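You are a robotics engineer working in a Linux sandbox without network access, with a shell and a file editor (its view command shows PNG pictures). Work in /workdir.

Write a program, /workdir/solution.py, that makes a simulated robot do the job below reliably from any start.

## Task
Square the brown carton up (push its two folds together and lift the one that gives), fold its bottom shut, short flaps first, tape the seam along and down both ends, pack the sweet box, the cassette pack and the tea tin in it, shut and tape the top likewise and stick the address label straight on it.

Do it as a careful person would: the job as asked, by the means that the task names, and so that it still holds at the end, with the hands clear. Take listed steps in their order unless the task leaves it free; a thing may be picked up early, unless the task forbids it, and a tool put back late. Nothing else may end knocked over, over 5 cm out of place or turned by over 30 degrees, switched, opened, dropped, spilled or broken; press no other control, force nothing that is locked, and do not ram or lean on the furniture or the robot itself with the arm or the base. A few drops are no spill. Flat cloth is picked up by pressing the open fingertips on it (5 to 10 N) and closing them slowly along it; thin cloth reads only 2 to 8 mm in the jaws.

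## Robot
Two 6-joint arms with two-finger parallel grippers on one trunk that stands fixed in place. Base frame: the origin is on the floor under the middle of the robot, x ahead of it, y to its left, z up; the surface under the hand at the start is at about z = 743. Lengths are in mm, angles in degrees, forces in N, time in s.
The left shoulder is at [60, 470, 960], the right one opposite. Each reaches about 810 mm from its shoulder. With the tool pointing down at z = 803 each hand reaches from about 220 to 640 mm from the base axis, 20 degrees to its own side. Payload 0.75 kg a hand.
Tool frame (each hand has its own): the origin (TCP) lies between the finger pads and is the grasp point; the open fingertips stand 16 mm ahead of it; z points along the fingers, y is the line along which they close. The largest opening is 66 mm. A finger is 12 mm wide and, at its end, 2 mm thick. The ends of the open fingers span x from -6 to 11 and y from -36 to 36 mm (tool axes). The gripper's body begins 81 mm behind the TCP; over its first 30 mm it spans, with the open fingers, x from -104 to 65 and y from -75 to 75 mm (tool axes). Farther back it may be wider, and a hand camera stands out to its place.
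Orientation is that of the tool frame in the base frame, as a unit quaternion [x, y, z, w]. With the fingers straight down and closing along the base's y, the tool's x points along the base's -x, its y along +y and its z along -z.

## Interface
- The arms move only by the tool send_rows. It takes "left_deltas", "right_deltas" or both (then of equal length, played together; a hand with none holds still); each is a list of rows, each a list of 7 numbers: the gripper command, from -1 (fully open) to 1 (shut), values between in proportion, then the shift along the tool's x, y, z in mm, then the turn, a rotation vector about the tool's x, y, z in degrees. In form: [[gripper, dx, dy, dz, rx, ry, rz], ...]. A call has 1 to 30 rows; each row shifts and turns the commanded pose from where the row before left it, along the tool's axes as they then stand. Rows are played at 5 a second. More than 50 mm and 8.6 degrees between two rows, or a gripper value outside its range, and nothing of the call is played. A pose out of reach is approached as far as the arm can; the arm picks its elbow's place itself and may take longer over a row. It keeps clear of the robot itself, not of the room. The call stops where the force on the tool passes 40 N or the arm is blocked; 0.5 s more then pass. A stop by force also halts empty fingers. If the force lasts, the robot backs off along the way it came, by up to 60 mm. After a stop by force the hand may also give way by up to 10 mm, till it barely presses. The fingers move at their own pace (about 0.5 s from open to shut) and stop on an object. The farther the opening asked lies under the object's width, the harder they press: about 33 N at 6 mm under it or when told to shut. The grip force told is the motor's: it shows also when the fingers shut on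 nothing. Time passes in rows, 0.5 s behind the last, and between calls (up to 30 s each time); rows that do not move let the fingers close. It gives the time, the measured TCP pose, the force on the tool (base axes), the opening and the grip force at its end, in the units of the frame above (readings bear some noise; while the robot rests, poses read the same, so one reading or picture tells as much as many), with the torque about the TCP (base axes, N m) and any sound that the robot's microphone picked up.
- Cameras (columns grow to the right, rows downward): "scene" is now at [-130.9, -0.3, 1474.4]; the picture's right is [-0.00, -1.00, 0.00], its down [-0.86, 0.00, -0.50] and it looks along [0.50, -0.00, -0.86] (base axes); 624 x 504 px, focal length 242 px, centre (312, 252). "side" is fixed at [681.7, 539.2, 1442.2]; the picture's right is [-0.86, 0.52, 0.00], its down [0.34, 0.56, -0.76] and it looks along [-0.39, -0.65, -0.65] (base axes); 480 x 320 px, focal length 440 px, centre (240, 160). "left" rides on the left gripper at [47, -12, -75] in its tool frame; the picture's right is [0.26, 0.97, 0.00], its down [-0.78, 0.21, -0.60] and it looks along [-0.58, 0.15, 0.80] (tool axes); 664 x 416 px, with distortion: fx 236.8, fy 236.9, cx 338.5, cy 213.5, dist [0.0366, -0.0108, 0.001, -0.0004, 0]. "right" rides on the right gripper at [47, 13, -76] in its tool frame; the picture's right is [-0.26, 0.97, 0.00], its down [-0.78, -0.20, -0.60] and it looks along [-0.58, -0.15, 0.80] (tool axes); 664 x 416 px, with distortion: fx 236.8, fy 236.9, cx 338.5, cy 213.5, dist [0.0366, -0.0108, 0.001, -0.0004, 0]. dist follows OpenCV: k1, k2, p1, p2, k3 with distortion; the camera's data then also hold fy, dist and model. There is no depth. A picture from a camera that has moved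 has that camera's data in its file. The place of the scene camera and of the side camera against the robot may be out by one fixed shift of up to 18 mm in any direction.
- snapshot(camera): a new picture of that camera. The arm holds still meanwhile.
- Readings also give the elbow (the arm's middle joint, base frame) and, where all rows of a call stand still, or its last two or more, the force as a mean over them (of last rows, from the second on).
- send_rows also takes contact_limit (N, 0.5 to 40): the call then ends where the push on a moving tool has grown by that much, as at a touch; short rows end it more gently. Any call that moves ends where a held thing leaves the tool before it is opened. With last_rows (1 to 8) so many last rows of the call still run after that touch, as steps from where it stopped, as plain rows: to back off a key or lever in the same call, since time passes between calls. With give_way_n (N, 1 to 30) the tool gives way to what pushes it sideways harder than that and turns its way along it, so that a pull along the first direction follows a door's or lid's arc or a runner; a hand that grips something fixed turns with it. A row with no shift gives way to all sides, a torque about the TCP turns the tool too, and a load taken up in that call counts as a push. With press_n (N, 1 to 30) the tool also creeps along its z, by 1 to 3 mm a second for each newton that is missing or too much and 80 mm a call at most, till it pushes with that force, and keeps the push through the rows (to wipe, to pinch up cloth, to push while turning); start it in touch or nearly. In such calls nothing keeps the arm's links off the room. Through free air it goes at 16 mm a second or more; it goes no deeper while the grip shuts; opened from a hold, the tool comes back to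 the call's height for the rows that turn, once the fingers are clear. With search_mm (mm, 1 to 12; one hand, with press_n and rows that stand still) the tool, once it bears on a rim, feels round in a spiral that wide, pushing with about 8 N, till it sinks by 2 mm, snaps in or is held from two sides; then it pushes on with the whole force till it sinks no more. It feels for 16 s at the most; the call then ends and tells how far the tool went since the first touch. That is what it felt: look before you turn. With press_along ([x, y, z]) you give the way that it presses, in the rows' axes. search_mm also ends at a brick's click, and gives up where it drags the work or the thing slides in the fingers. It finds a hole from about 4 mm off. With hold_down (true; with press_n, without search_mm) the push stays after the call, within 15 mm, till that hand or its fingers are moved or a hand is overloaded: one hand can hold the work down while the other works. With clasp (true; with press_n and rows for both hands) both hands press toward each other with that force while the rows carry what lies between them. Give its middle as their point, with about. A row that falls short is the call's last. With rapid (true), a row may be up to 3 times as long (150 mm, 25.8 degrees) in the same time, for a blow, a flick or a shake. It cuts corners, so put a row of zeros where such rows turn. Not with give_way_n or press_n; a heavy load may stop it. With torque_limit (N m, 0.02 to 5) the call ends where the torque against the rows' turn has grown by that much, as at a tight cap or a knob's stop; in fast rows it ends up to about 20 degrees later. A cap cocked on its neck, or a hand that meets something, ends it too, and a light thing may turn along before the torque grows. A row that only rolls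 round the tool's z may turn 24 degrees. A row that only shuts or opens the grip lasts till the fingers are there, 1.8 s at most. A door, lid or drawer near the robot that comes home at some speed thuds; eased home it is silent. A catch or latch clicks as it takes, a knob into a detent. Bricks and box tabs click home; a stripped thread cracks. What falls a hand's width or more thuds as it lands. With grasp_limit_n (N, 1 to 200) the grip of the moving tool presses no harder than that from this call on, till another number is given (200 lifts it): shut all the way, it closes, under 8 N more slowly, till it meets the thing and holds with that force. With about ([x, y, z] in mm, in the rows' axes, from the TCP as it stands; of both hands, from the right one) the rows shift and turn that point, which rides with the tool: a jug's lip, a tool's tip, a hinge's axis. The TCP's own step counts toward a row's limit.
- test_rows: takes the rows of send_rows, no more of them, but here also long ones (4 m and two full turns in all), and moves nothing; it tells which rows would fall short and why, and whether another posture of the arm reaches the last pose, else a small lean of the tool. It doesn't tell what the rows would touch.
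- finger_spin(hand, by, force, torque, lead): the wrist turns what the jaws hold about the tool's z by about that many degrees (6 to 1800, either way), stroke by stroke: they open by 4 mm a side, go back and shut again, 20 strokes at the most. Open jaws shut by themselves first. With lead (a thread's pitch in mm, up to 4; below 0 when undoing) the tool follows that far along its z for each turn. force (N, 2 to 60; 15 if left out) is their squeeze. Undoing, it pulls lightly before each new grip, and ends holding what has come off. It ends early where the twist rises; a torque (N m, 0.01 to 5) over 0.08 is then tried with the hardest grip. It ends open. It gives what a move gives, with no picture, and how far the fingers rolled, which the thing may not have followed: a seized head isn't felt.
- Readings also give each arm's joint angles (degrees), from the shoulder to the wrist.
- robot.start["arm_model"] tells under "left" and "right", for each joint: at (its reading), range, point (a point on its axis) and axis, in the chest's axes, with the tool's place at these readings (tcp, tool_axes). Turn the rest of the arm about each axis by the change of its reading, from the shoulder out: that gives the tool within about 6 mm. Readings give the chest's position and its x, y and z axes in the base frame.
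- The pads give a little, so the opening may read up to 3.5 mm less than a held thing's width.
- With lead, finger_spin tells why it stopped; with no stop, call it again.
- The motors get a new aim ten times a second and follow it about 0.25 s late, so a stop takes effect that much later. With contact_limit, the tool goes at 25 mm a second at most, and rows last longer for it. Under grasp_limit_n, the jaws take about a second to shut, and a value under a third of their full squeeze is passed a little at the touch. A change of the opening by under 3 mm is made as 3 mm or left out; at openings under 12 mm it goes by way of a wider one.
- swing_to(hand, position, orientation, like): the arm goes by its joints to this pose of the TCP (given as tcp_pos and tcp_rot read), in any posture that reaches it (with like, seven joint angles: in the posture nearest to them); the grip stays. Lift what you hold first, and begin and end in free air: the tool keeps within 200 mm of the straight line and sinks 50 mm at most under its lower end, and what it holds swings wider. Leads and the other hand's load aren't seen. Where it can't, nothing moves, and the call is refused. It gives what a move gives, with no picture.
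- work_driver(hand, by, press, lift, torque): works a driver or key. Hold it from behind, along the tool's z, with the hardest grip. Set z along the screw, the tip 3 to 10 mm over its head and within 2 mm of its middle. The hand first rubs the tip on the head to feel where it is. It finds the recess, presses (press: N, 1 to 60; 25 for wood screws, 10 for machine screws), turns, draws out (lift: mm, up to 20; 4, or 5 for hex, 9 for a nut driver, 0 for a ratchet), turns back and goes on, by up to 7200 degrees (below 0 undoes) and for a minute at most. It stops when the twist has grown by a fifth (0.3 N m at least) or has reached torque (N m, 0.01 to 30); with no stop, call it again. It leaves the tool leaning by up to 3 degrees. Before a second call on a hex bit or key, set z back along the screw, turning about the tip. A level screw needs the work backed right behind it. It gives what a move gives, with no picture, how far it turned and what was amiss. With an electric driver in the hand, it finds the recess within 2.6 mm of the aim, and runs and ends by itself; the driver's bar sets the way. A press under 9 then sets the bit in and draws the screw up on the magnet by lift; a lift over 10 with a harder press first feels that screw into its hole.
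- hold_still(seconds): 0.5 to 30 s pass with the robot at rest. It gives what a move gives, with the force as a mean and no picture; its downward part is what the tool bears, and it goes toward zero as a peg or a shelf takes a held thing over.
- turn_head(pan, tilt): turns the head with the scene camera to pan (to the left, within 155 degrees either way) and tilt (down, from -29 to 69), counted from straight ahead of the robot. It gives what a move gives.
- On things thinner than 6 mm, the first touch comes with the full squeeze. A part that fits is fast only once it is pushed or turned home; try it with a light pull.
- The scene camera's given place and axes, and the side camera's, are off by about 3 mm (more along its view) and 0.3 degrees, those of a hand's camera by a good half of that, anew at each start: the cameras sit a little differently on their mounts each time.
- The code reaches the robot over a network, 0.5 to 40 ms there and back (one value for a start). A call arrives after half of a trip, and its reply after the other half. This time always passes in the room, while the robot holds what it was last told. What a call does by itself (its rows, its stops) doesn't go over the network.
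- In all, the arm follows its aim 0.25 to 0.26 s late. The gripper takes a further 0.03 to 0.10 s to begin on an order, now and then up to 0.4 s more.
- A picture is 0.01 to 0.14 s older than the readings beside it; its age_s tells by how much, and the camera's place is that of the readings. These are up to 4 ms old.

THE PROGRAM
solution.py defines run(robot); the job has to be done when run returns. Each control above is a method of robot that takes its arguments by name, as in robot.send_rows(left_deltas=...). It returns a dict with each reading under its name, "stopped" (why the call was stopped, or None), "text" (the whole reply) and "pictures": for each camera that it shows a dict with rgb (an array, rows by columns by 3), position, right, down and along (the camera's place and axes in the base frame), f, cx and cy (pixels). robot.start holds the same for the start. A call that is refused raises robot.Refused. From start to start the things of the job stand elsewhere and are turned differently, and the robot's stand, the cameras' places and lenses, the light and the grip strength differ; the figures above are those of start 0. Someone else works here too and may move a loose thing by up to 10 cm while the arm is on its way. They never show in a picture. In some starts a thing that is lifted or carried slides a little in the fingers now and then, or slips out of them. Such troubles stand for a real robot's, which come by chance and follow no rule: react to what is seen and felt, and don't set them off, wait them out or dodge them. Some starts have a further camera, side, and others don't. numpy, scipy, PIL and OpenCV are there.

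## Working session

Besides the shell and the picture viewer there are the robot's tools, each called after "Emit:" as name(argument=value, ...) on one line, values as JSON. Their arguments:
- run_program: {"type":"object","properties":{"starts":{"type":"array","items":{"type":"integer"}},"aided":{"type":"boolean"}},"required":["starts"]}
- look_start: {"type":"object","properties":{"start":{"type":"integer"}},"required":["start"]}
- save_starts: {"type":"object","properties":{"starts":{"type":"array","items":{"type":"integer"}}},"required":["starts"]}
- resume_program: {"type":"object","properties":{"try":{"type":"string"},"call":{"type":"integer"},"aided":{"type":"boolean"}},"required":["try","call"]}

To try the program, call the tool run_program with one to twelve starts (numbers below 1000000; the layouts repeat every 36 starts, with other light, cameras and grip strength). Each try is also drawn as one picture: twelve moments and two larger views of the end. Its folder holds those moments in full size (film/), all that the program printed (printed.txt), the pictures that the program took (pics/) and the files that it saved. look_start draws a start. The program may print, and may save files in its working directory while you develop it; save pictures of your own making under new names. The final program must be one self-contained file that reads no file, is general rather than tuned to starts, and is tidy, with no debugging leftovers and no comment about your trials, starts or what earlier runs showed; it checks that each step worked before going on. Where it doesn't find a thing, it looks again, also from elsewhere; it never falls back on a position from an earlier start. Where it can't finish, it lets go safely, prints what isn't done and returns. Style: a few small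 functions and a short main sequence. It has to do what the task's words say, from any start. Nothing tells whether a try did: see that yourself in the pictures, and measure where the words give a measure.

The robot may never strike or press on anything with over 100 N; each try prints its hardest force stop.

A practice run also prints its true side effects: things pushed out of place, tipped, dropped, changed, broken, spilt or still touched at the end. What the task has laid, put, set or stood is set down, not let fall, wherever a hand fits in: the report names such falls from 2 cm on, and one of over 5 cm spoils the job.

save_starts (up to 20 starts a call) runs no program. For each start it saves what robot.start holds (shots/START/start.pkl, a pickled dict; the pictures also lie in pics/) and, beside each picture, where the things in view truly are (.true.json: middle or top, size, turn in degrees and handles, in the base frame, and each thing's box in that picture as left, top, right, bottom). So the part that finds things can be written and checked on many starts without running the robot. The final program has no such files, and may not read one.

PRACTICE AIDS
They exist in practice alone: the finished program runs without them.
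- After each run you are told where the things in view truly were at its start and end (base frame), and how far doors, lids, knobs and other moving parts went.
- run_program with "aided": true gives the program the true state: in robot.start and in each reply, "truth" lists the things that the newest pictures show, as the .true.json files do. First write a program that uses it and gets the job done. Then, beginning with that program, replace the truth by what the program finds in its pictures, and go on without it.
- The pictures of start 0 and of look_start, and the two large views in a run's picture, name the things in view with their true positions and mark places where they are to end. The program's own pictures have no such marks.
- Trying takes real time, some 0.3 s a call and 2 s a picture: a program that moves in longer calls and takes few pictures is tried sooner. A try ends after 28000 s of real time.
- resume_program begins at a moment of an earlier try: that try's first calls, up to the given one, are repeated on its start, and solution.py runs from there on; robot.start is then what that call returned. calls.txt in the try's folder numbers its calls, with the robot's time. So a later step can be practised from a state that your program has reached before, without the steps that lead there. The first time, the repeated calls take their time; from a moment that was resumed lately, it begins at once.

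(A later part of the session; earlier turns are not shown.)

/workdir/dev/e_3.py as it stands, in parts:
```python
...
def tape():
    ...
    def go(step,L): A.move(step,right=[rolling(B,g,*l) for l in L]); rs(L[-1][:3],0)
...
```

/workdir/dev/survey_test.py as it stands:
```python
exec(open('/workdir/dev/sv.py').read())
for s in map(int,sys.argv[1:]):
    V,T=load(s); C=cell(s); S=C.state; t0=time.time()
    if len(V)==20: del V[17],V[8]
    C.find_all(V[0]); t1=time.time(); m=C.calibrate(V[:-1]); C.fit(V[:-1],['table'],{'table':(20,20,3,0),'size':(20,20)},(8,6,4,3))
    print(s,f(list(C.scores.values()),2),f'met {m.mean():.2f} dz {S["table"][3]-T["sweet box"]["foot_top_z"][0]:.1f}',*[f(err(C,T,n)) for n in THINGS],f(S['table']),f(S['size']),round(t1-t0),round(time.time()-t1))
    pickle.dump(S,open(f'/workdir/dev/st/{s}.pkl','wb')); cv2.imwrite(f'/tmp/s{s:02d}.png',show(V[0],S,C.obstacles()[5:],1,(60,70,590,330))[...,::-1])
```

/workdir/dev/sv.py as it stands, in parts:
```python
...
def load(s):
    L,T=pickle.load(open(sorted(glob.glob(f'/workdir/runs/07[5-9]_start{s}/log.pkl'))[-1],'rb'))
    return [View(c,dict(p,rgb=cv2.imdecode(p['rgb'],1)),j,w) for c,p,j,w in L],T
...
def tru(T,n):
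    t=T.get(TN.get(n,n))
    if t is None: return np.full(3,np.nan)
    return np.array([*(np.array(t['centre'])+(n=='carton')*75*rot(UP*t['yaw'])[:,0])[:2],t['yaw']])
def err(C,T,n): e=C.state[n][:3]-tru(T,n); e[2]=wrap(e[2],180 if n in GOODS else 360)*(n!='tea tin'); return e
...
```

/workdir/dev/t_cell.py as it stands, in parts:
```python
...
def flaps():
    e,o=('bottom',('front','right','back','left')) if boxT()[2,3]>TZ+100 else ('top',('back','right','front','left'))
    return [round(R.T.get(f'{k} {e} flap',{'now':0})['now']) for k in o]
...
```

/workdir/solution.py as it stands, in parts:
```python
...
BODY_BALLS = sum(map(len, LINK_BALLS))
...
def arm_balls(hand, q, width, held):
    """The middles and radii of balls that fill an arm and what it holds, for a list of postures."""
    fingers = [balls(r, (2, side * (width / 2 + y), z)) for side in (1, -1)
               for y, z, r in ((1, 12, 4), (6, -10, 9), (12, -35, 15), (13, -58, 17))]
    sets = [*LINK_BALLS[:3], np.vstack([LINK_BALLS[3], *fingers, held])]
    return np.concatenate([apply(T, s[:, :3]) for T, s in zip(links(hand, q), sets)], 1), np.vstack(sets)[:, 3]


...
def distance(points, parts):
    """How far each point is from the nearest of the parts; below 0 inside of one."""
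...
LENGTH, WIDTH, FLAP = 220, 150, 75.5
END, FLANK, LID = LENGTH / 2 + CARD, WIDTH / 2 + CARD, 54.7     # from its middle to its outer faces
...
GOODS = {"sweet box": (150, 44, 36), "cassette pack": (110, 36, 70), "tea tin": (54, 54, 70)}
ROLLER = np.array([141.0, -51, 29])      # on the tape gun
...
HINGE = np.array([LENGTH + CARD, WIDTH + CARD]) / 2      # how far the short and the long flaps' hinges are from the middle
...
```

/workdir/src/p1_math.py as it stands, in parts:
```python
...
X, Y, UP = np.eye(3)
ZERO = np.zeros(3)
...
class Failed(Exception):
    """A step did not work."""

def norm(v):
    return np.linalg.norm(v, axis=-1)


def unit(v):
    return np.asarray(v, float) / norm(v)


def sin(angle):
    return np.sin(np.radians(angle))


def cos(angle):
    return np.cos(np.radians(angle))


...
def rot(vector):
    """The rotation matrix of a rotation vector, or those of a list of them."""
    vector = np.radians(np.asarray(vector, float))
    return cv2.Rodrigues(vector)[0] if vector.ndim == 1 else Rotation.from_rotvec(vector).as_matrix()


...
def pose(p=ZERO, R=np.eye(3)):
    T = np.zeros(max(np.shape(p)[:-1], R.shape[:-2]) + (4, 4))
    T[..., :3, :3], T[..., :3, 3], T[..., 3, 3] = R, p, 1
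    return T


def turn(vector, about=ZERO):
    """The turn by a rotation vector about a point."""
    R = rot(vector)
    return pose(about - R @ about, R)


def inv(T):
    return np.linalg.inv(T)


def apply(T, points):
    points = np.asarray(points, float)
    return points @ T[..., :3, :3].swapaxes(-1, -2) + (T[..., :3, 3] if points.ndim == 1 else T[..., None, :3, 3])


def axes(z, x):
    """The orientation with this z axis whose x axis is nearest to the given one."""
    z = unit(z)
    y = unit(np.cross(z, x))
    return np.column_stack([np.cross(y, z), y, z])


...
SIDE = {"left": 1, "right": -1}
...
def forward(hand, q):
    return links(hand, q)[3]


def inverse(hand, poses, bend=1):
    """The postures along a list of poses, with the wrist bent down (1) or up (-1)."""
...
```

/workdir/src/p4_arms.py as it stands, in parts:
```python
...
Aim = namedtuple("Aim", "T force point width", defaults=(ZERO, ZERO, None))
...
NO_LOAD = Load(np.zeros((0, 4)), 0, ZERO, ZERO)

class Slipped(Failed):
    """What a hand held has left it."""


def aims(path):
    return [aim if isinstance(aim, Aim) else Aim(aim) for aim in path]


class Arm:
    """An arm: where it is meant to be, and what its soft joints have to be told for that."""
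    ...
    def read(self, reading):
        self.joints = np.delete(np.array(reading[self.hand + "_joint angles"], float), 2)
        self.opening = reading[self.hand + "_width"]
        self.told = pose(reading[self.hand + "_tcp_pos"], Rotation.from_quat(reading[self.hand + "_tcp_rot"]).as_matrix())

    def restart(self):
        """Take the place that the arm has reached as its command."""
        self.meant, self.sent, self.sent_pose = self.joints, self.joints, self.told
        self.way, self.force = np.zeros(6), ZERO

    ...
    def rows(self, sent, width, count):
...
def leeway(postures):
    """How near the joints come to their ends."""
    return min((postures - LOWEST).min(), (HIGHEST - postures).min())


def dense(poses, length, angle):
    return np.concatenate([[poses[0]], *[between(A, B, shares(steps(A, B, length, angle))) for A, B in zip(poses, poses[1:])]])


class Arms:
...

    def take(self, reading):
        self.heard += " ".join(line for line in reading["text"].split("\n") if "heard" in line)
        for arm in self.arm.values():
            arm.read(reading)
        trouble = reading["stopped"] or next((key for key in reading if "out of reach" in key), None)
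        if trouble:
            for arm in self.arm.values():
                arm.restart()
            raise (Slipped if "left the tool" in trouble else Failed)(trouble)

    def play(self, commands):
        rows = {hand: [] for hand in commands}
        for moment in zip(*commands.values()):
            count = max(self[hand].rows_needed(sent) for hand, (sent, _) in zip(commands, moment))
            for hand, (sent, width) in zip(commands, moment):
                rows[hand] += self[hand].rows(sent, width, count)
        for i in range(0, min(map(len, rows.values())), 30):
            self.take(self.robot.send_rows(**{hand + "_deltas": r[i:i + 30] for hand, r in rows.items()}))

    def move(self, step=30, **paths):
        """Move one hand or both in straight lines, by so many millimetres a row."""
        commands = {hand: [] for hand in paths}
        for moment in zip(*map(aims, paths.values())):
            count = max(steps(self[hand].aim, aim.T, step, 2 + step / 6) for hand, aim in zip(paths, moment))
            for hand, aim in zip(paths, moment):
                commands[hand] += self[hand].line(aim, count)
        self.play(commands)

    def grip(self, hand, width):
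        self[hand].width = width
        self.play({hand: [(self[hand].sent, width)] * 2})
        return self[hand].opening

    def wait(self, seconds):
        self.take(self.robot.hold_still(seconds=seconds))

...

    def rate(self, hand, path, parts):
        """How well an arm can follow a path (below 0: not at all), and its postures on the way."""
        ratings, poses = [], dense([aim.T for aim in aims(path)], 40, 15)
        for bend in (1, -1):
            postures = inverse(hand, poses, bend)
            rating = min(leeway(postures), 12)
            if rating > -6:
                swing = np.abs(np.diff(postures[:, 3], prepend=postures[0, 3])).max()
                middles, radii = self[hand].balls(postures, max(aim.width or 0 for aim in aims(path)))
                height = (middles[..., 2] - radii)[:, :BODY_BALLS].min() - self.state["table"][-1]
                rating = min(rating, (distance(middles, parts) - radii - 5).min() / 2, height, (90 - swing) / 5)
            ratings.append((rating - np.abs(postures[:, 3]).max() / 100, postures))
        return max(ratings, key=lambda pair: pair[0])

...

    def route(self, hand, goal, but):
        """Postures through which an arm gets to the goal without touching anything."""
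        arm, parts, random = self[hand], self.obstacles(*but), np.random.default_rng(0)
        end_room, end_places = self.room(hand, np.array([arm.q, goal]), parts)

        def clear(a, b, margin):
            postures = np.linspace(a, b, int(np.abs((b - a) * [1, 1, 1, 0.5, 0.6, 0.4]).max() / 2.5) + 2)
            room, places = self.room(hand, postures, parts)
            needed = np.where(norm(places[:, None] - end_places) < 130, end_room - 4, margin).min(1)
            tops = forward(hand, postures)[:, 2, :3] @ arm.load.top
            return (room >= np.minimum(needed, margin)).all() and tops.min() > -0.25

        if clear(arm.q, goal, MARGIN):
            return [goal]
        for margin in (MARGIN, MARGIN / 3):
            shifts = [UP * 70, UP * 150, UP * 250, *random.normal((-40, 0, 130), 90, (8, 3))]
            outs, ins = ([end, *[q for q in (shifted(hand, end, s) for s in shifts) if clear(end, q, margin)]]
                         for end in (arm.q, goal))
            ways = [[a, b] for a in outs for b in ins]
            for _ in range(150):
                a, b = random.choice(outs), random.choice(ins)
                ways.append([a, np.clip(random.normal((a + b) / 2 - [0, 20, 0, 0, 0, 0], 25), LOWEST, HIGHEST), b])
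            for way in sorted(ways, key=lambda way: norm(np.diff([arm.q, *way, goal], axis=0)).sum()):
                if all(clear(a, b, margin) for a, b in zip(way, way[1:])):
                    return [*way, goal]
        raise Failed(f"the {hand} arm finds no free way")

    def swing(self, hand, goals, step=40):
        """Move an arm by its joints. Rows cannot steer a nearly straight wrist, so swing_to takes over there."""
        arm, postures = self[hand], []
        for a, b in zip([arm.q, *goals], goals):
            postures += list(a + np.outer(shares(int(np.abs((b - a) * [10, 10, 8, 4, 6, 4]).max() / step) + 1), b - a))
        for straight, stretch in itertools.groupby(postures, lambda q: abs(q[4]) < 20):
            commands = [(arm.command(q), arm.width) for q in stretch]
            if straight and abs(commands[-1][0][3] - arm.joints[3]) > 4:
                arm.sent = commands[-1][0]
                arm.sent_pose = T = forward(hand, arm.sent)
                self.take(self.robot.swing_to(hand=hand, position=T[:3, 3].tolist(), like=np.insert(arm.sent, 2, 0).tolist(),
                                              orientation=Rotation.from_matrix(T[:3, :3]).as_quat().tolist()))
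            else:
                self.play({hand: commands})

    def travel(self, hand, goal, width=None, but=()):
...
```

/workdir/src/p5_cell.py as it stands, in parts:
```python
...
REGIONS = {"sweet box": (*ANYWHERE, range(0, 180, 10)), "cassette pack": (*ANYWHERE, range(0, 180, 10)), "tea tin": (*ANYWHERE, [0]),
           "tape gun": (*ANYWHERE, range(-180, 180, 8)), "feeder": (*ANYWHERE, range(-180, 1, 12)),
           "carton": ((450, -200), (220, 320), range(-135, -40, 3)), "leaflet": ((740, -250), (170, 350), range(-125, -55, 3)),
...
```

View /workdir/v/a.png

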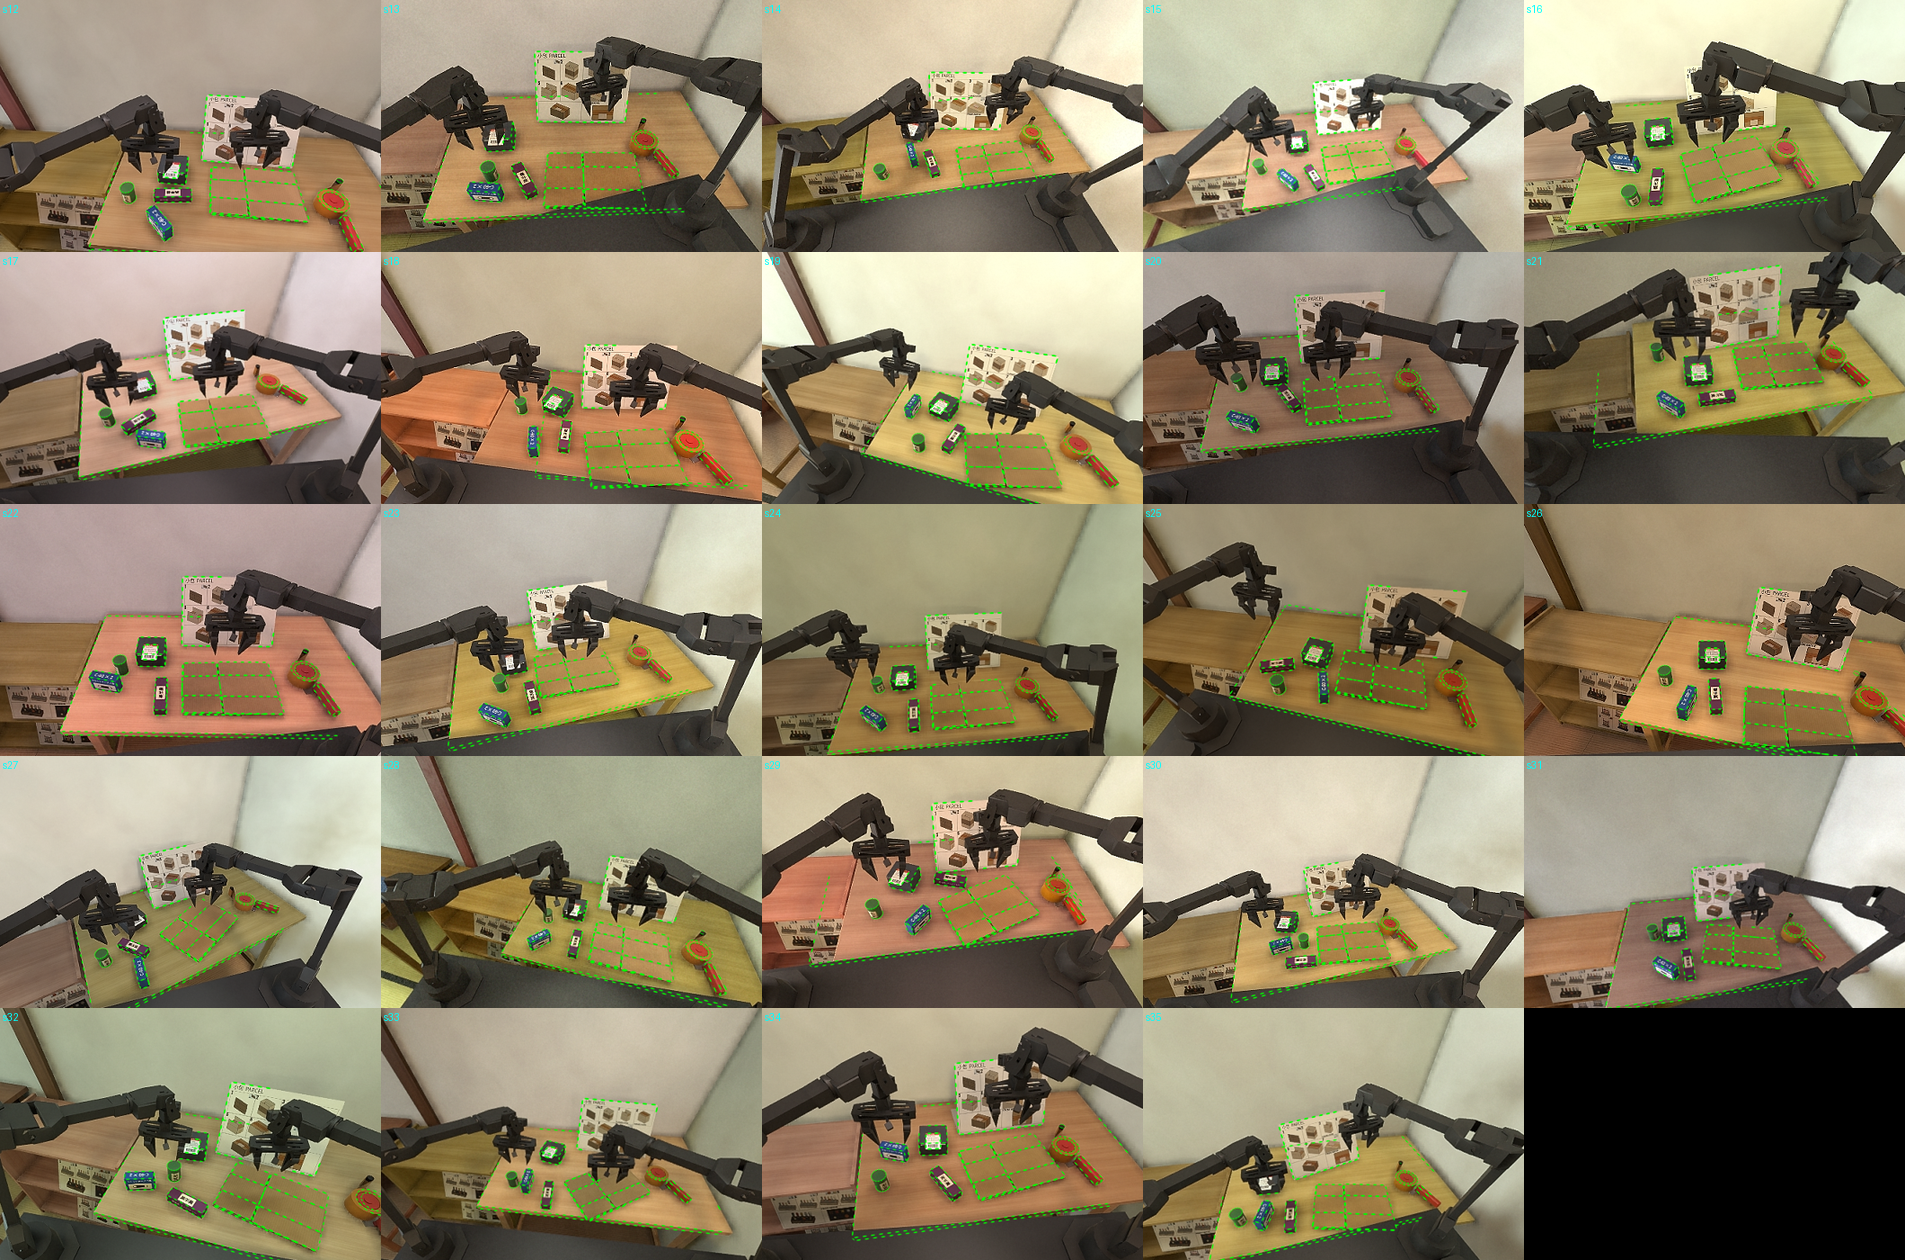

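```bash
cd /workdir && mkdir -p old && cp src/*.py old/
python3 - <<'EOF'
import pickle,numpy as np
for s in range(36):
    if s==10: continue
    f=f'dev/st/L{s}.pkl'; S=pickle.load(open(f,'rb'))
    for k,v in {18:('table',(545,-140,-90)),21:('table',(665,-215,-78)),29:('table',(530,-270,-90)),26:('tape gun',(330,-690,8))}.items():
        if k==s: S[v[0]][:3]=v[1]
    a=np.radians(S['carton'][2]); S['carton'][:2]-=75*np.array([np.cos(a),np.sin(a)]); pickle.dump(S,open(f,'wb'))
p=open('dev/sv.py').read().replace("+(n=='carton')*75*rot(UP*t['yaw'])[:,0]",""); open('dev/sv.py','w').write(p)

p=open('src/p4_arms.py').read()
p=p.replace('''def aims(path):
    return [aim if isinstance(aim, Aim) else Aim(aim) for aim in path]


''','')
a=p.index("    def take(self"); b=p.index("    def play(")
p=p[:a]+'''    def call(self, control, **arguments):
        try:
            reading = getattr(self.robot, control)(**arguments)
        except self.robot.Refused as refusal:
            raise Failed(str(refusal)) from None
        self.heard += " ".join(line for line in reading["text"].split("\\n") if "heard" in line)
        for arm in self.arm.values():
            arm.read(reading)
        trouble = reading["stopped"] or next((key for key in reading if "out of reach" in key), None)
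        if trouble:
            for arm in self.arm.values():
                arm.restart()
            raise Failed(trouble)

'''+p[b:]
p=p.replace('''class Slipped(Failed):
    """What a hand held has left it."""


''','')
p=p.replace('''self.take(self.robot.send_rows(**{hand + "_deltas": r[i:i + 30] for hand, r in rows.items()}))''','''self.call("send_rows", **{hand + "_deltas": r[i:i + 30] for hand, r in rows.items()})''')
p=p.replace("self.take(self.robot.hold_still(seconds=seconds))",'self.call("hold_still", seconds=seconds)')
p=p.replace("zip(*map(aims, paths.values()))","zip(*paths.values())")
p=p.replace('''    def grip(self''','''    def follow(self, paths, **legs):
        """Run these legs of the hands' paths, each by so many millimetres a row."""
        for leg, step in legs.items():
            self.move(step, **{hand: path[leg] for hand, path in paths.items() if leg in path})

    def grip(self''')
a=p.index("    def rate("); b=p.index("    def route(")
p=p[:a]+'''    def rate(self, hand, path, parts, load=NO_LOAD):
        """How well an arm can follow a path (below 0: not at all), and its postures on the way."""
        aims = [aim for leg in path.values() for aim in leg]
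        ratings, poses = [], dense([aim.T for aim in aims], 40, 15)
        for bend in (1, -1):
            postures = inverse(hand, poses, bend)
            rating = min(leeway(postures), 12)
            if rating > -6:
                swing = np.abs(np.diff(postures[:, 3], prepend=postures[0, 3])).max()
                middles, radii = arm_balls(hand, postures, max(aim.width or 0 for aim in aims), load.balls)
                height = (middles[..., 2] - radii)[:, :BODY_BALLS].min() - self.state["table"][3]
                rating = min(rating, (distance(middles, parts) - radii - 5).min() / 2, height, (90 - swing) / 5)
            ratings.append((rating - np.abs(postures[:, 3]).max() / 100, postures))
        return max(ratings, key=first)

    def choose(self, hand, paths, parts, load=NO_LOAD):
        """The best of some paths, earlier ones being liked better: its rating, the postures on it and the path."""
        return best_of((*self.rate(hand, path, parts, load), path) for path in paths)

'''+p[b:]
a=p.index("                arm.sent = commands[-1][0]"); b=p.index("            else:\n                self.play({hand: commands})")
p=p[:a]+'''                sent = commands[-1][0]
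                T = forward(hand, sent)
                self.call("swing_to", hand=hand, position=T[:3, 3].tolist(), like=np.insert(sent, 2, 0).tolist(),
                          orientation=Rotation.from_matrix(T[:3, :3]).as_quat().tolist())
                arm.sent, arm.sent_pose = sent, T
'''+p[b:]
open('src/p4_arms.py','w').write(p)

p=open('src/p1_math.py').read()
p=p.replace('''def norm(v):''','''def first(entry):
    return entry[0]


def best_of(entries, enough=10, patience=2):
    """The entry with the best rating. The longer the search lasts, the lower a rating is enough to end it."""
    best = None
    for i, entry in enumerate(entries):
        best = max(best or entry, entry, key=first)
        if best[0] > max(enough - i / patience, enough / 2):
            break
    return best


def norm(v):''')
open('src/p1_math.py','w').write(p)
EOF
cat > src/p6_ways.py <<'EOF'
# ---------------------------------------------------------------- the hands' paths
# A path is a dict of legs, each a list of aims. These functions give the paths that a hand may take for one step.
# B is the carton's pose, with x along its seam and z up; F is the place on the table under it.

TIP, PAD = np.array([9.0, 0, 16]), np.array([2.0, 0, 16])       # the fingers' end: its edge under the camera, its middle


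def raised(T, height):
    return pose(UP * height) @ T


def pointing(azimuth, lean):
    """The fingers point down, but by so much toward the azimuth, with the hand's camera beneath."""
    return rot(UP * azimuth) @ rot(Y * (180 - lean))


def touch(B, place, R, force=ZERO, width=None, point=TIP):
    return Aim(B @ pose(place - R @ point, R), B[:3, :3] @ force, point, width)


def drag_paths(places):
    """Draw the flat carton over the table under the open fingertips."""
    for lean, spot, azimuth in itertools.product((0, 10), ((10, 0), (90, 30), (-70, -30)), (90, 135, 45, 180, 0, 270)):
        def aim(F, height, push=0):
            return touch(F, (*spot, height), pointing(azimuth, lean), -UP * push, 66, PAD)

        yield {"touch": [aim(places[0], 50), aim(places[0], 9), aim(places[0], 7, 8)],
               "carry": [aim(F, 7, 8) for F in places], "leave": [aim(places[-1], 9), aim(places[-1], 50)]}


def square_paths(F, hand, squeeze):
    """Push the folds together and lift the right one in an arc; then draw it far past square, as the card springs back."""
    for sway, way in itertools.product((0, 12), (1, -1)):
        def aim(u, height, tilt, force=ZERO):
            R = rot(X * sway) @ axes((SIDE[hand] * sin(tilt), 0, -cos(tilt)), -way * Y)
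            width, point = (0, (2, -2 * way, 16)) if hand == "left" else (66, (2, -33 * way, 12))
            return touch(F, (u, 0, height), R, force, width, np.array(point, float))

        def arc(angle):
            fold = np.array([LENGTH + WIDTH * cos(angle), 0, WIDTH * sin(angle)])
            force = np.interp(angle, (8, 25, 50), (squeeze + 4, 13, 6)) * unit(fold)
            if hand == "left":
                return aim(-107, 1, np.interp(angle, (10, 95), (23, 49)), force * X - 2 * UP)
            return aim(fold[0] - 108, fold[2], 18.5 - angle / 10, -force)

        def over(angle, push, above=0):
            return aim(112 + WIDTH * cos(angle), 16 + WIDTH * sin(angle) + above, -5, -(UP + X / 4) * push)

        if hand == "left":
            path = {"touch": [aim(-123, 60, 23), aim(-123, 1, 23), aim(-110, 1, 23, -2 * UP)],
                    "pop": [aim(-105, 1, tilt, X * squeeze - 2 * UP) for tilt in (23, 23, 23, 23, 23, 20, 18, 20, 23, 26, 29, 26, 23)]}
            rest = {"leave": [aim(-112, 3, 46), aim(-150, 45, 46), aim(-215, 105, 46)]}
        else:
            path = {"touch": [aim(274, 60, 17), aim(274, 5, 17), aim(260, 5, 17, -UP)],
                    "pop": [aim(261, height, 17, -X * squeeze) for height in [5] * 3 + [19.5] * 10]}
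            rest = {"press": [aim(125, 163, -2, -8 * UP - 2 * X)], "over": [*[over(a, 8) for a in (90, 100, 110, 120)], over(120, 5, -31)],
                    "back": [over(120, 0, -20), over(118, 0, 60)]}
        yield {**path, "start": [arc(15), arc(25)], "lift": [arc(45), arc(65), arc(85)], **rest}


def clasp(poses, side, spot, width, squeeze, attitude):
    """Press on an end wall of the carton through a list of its poses; attitude(B) is the hand's, in the carton's axes."""
    def aim(B, gap, force=0):
        return touch(B, (-side * (END + gap), *spot), attitude(B), side * X * force, width, PAD)

    start, end = poses[0], poses[-1]
    return {"touch": [aim(start, 22), aim(start, 8), aim(start, 0), aim(start, 0, squeeze)],
            "carry": [aim(B, 0, squeeze) for B in [*dense(poses, 25, 7), end]], "leave": [aim(end, 0), aim(end, 6), aim(end, 22)]}


def roll_poses(B, angle, F, height):
    """The carton is lifted, rolled about its seam and set down with its middle so high over F."""
    lifted, end = raised(B, F[2, 3] + 185 - B[2, 3]), raised(F, 185) @ turn(X * (angle == -180) * 180)
    return [B, lifted, lifted @ turn(X * angle / 2), end, raised(end, height - 185)]


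def roll_paths(poses, hand):
    """Carry the carton between the open fingertips, which only grip when they stand nearly square on it."""
    for roll in (180, 165, 195, 150, 210):
        R = rot(X * roll) @ axes(SIDE[hand] * X, -UP)
        yield clasp(poses, SIDE[hand], (0, -22), 66, 11, lambda B: R @ rot(Y * -10 * (B[2, :3] @ R[:, 0])))


def slide_paths(poses, hand):
    """Slide the standing carton between the backs of the shut fingers."""
    side = SIDE[hand]
    for sway, way in itertools.product((0, -20, 20, -40, 45), (1, -1)):
        R = rot(X * sway) @ axes((side * sin(32), 0, -cos(32)), -way * Y)
        yield clasp(poses, side, (-52, 20), 0, 4, lambda B: R)


def flap_point(u, side, angle, radius, off):
    """A point by a long flap that is folded inward by the angle, so far off its middle plane to the outside."""
    return u, side * (HINGE[1] - radius * sin(angle) + off * cos(angle)), 53 + radius * cos(angle) + off * sin(angle)


def flare_paths(B, hand):
    """Fold a long flap outward."""
    side = SIDE[hand]
    legs = {"fold": [(0, 115, -22), (0, 55, -22), *[(-angle, 52, -4) for angle in range(0, 121, 20)]], "leave": [(-60, 52, -25), (-10, 115, -25)]}
    for lean, azimuth in itertools.product((30, 42), (0, -25, 25)):
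        R = pointing(90 - 90 * side + azimuth, lean)
        yield {leg: [touch(B, flap_point(-8 * side, side, *point), R, width=0) for point in arc] for leg, arc in legs.items()}


SHORT_ARC = [(-35, 60), (-5, 55), (20, 42), (35, 22), (38, -2)]     # inward and upward from a short flap's hinge


def shut_paths(B, hand, flare):
    """Both hands fold the short flaps. The left one straddles the far long flap and pinches it over them for the right one to hold."""
    for lean, azimuth in itertools.product((45, 55, 35), (0, 15, -15)) if hand == "left" else ():
        def aim(inward, up, tilt, width=66, back=0):
            R = rot(X * tilt) @ pointing(azimuth, lean)
            place = np.array([inward - HINGE[0], 33 + flare / 4, 49 + up]) - R[:, 2] * back
            return touch(B, place, R, width=width, point=TIP - Y * (width / 2 + 1))

        pinch = [aim(*SHORT_ARC[-1], 50, width) for width in (66, 55, 44, 33, 22, 22, 22, 22)]
        yield {"short": [aim(*point, -0.8 * flare) for point in SHORT_ARC], "pinch": pinch,
               "hand_over": [aim(38, 3, 50, 36), aim(38, 3, 50, 36, 80), aim(38, 3, 50, 36, 80), aim(38, 3, 50, 36, 80)]}
    for lean, azimuth in itertools.product((35, 45, 28), (160, 135, 180)) if hand == "right" else ():
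        def aim(*place, push=0):
            return touch(B, place, pointing(azimuth, lean), -UP * push, 0)

        short = [aim(HINGE[0] - inward, -15, 49 + up) for inward, up in SHORT_ARC]
        yield {"short": short, "pinch": [*short[-1:] * 5, aim(75, -15, 115), aim(50, 38, 115), aim(50, 38, 75)],
               "hand_over": [aim(50, 38, 75), aim(50, 38, 75), aim(50, 38, LID), aim(50, 38, LID, push=10)]}


def hold_paths(B, flare):
    """The left hand folds the near long flap and rests with a finger on either one. Later it moves beside the seam."""
    for azimuth, lean in itertools.product((0, -20, 20), (48, 58, 38)):
        R, lead = pointing(azimuth, lean), TIP + Y * 34
        arc = [(-flare - 10, 45, 30), *[(angle, 50, 6) for angle in np.linspace(-flare, 86, 7)]]
        yield {"fold": [*[touch(B, flap_point(-80, -1, *point), R, width=66, point=lead) for point in arc], touch(B, (-70, 0, LID + 9), R)],
               **steady_path(B)}


def steady_path(B):
    hold = [touch(B, (-60, 0, LID + up), pointing(-50, 48), -UP * push, 66) for up, push in ((9, 0), (0, 0), (0, 14))]
    aside = [touch(B, (-45, 58, LID + up), pointing(-55, 52), -UP * push, 0) for up, push in ((8, 0), (0, 0), (0, 18))]
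    return {"hold": hold, "aside": hold[:1] + aside}


GUN_GRIP = pose((-56, -17.5, 24), axes((cos(50), 0, -sin(50)), UP))
GUN_HELD = pose((-60, -19, 24), axes((cos(39), 0, -sin(39)), UP))       # once lifted, its handle comes to lean on the gripper
CANT = 15       # the roller leans on its free end, which keeps the gun's side plate off the carton


def rolling(B, grip, u, down, face, slant, twist=0, push=0, v=0):
    """The roller bears on the carton so far along and below its top; face is -90 on the first end, 0 on top, 90 on the last.

    The gun slants by so much from the upright, and the hand is turned on by twist, as the gun yields in its grip."""
    normal, travel = np.array([-sin(face), 0, cos(face)]), np.array([-cos(face), 0, -sin(face)])
    R = rot(-travel * CANT) @ axes(-Y, (sin(slant), 0, -cos(slant))) @ rot(X * twist / 2)
    T = B @ pose((u, v, LID - down) + 17.5 * normal, R) @ pose(-ROLLER) @ turn(-UP * twist, grip[:3, 3]) @ grip
    return Aim(T, B[:3, :3] @ (0.35 * travel - normal) * push, apply(inv(grip), ROLLER))


TAPING = {"near": [(END + 25, 20, -90, 12), (END + 22, 62, -90, 12)],
          "up": [(END + 2, 62, -90, 12), (END, 48, -90, 12, 8, 4), (END, 0, -90, 20, 8, 4), (END, 0, -45, 22, 6, 3),
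                 (END - 10, 0, 0, 22, 4, 3), (80, 0, 0, 14, 2, 5, 3), (55, 0, 0, 3, 0, 8, 4), (30, 0, 0, 3, 0, 8, 4)],
          "along": [(-95, 0, 0, 3, 0, 8, 4), (-END - 4, 0, 0, 10, 0, 5, 4), (-END - 10, -5, 45, 30, -2, 0, 6), (-END - 12, 16, 90, 66, -3, 0, 8)],
          "down": [(-END, 14, 90, 66, -7, 6, 8), (-END + 5, 46, 90, 66, -7, 6, 12)],
          "cut": [(-END, 52, 90, 42, -6, 3, 12), (-END - 25, 52, 90, 46, -3, 0, 8), (-END - 30, -40, 90, 30)]}


def tape_path(B, grip):
    return {leg: [rolling(B, grip, *point) for point in points] for leg, points in TAPING.items()}


# Where each of the goods is to stand in the carton (x, y, turn) and how far the hand leans that puts it there.
PACKING = {"sweet box": (-25, 21, 8, 0), "cassette pack": (-30, -30, 8, 0), "tea tin": (72, -22, 0, 28)}


def goods_grip(name, azimuth, lean):
    return pose(UP * (GOODS[name][2] - 15), pointing(azimuth, lean)) @ pose(-PAD)


def pack_path(B, name, grip):
    """Into the middle of the carton's mouth, sideways and down onto its floor."""
    x, y, turned, _ = PACKING[name]
    places = [(0.6 * x, -25, 105), (0.7 * x, 0.6 * y, 45), (x, y, 25), (x, y, -35), (x, y, -47)]
    aims = [Aim(B @ pose(place, rot(UP * turned)) @ grip) for place in places]
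    return {"lower": aims, "leave": aims[::-1]}


def label_aim(L, way, y, height, width):
    """The jaws lie over and under the near end of the label, whose middle is at L."""
    return touch(L, (0, y, height), axes((0, cos(29), -sin(29)), way * X), width=width, point=PAD)


def peel_path(feeder, way):
    L = feeder @ pose((0, -38.5, 75))
    return {"near": [label_aim(L, way, -66, 4, 26)], "touch": [label_aim(L, way, -27, 4, 26)],
            "lift": [label_aim(L, way, -27, 30, 0), label_aim(L, way, -35, 75, 0)]}


def lay_path(L, way):
    return {"lay": [label_aim(L, way, *place, 0) for place in ((-14, 75), (-14, 42), (-22, 25), (-26, 12), (-27, 6))],
            "leave": [label_aim(L, way, *place, 14) for place in ((-27, 11), (-27, 11), (-27, 11), (-60, 11), (-110, 40))]}


def smooth_paths(L):
    """Press the label's far end down, and rub all of it on once the other hand has let go."""
    legs = {"press": [(0, 32, 50, 0), (0, 32, 8, 0), (0, 32, 0, 0), (0, 32, 0, 6), (0, 32, 0, 6), (0, 2, 0, 6)],
            "rub": [(x, y, 0, 6) for x, y in ((0, -36), (18, -36), (18, 36), (-18, 36), (-18, -36))] + [(-18, -36, 0, 0), (-18, -36, 50, 0)]}
    for lean, azimuth in itertools.product((25, 35, 45), (-90, -115, -65, -140, -40)):
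        yield {leg: [touch(L, place, pointing(azimuth, lean), -UP * push, 0) for *place, push in points] for leg, points in legs.items()}
EOF
grep -n "def carry" -A12 dev/e_3.py | head -5; ls runs/063*/ ; grep -n "turn(X\|turn(-X" runs/063*/solution.py runs/029*/solution.py 2>/dev/null | tail; tail -22 runs/029*/solution.py 2>/dev/null
```

```text
1:def carry(P,paths=slide_paths):
2-    W=reach(['carton',*GOODS],**{h:paths(P,h) for h in SIDE})
3-    A.move(12,**{h:W[h][:4] for h in W}); A.move(20,**{h:W[h][4:-3] for h in W}); sf('down'); A.move(12,**{h:W[h][-3:] for h in W}); expect(P[-1]); snap('scene'); sf('free')
4-def shut(fl):
5-    snap('scene'); B=boxT(); W=reach(['carton',*GOODS],**{h:shut_paths(B,h,fl) for h in SIDE})
calls.txt
film
film.png
out.txt
pics
printed.txt
solution.py
truth.pkl
runs/063_start11/solution.py:647:    carry([B0,H,H@turn(X*-90),H@turn(X*180),raised(B0,LID-130)@turn(X*180)],roll_paths)
def lookat(b,h,eye,target,xh=None):
    eye=np.array(eye,float); d=unit(np.array(target)-eye); best=None
    B=frame(CAMA[h],x=[1,0,0])
    for a in range(0,360,15):
        R=rot(d,a)@frame(d,x=[1,.1,.01])@B.T; p=eye-R@CAMP[h]; q=ik(h,p,R)
        low=min((p+R@k)[2] for k in([0,36,16],[0,-36,16],[-104,0,-81],[-104,0,-125],[0,75,-81],[0,-75,-81],[65,0,-80]))
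        c=max(0,reach(h,p,R)-580)*5+abs(q[3])*.5+abs(q[5])*.2+max(0,q[4]-115)*9+max(0,20-q[4])*5+max(0,815-low)*9
        if best is None or c<best[0]: best=(c,p,R)
    b.via(h,[(b.cmd[h][0]+UP*40,),(best[1]+UP*40,best[2]),(best[1],)],learn=True); b.snap(h)
def main(b):
    b.quiet=True
    b.snap('scene'); T=b.T; st(b)
    C=rot('z',T['brown carton']['yaw']); u,v,w=C.T; c=np.array([*T['brown carton']['centre'][:2],743+78.5])
    def tool(h,c,a,gap=0,pitch=0,g=-1):
        s=SIDE[h]; R=rot(u,-a)@frame(s*u,x=-w)@rot('y',pitch)
        return c-s*u*(113.5+gap)-R@[2,0,16],R,g
    def two(L,**k): b.both([tool('left',*a) for a in L],[tool('right',*a) for a in L],**k)
    two([(c+w*150,0,50,25),(c,0,20,25)],learn=True); two([(c,0,0,25)],step=6)
    b.push={'left':u*8,'right':-u*8}; two([(c,0,0,25)]*3); st(b,'clasp'); print(b.F('left'),b.F('right'))
    two([(c+w*60,0,0,15),(c+w*95,30,0,5),(c+w*95,60,0,0),(c+w*75,90,0,0)],step=20); b.snap('side','scene'); st(b,'air')
    two([(c+w*49,90,0,0)],step=6); st(b,'down')
    b.push={'left':u*0,'right':-u*0}; two([(c+w*49,90,0,0)]*3+[(c+w*49,90,40,0)],step=10); b.snap('side','scene','left','right'); st(b,'free')
```

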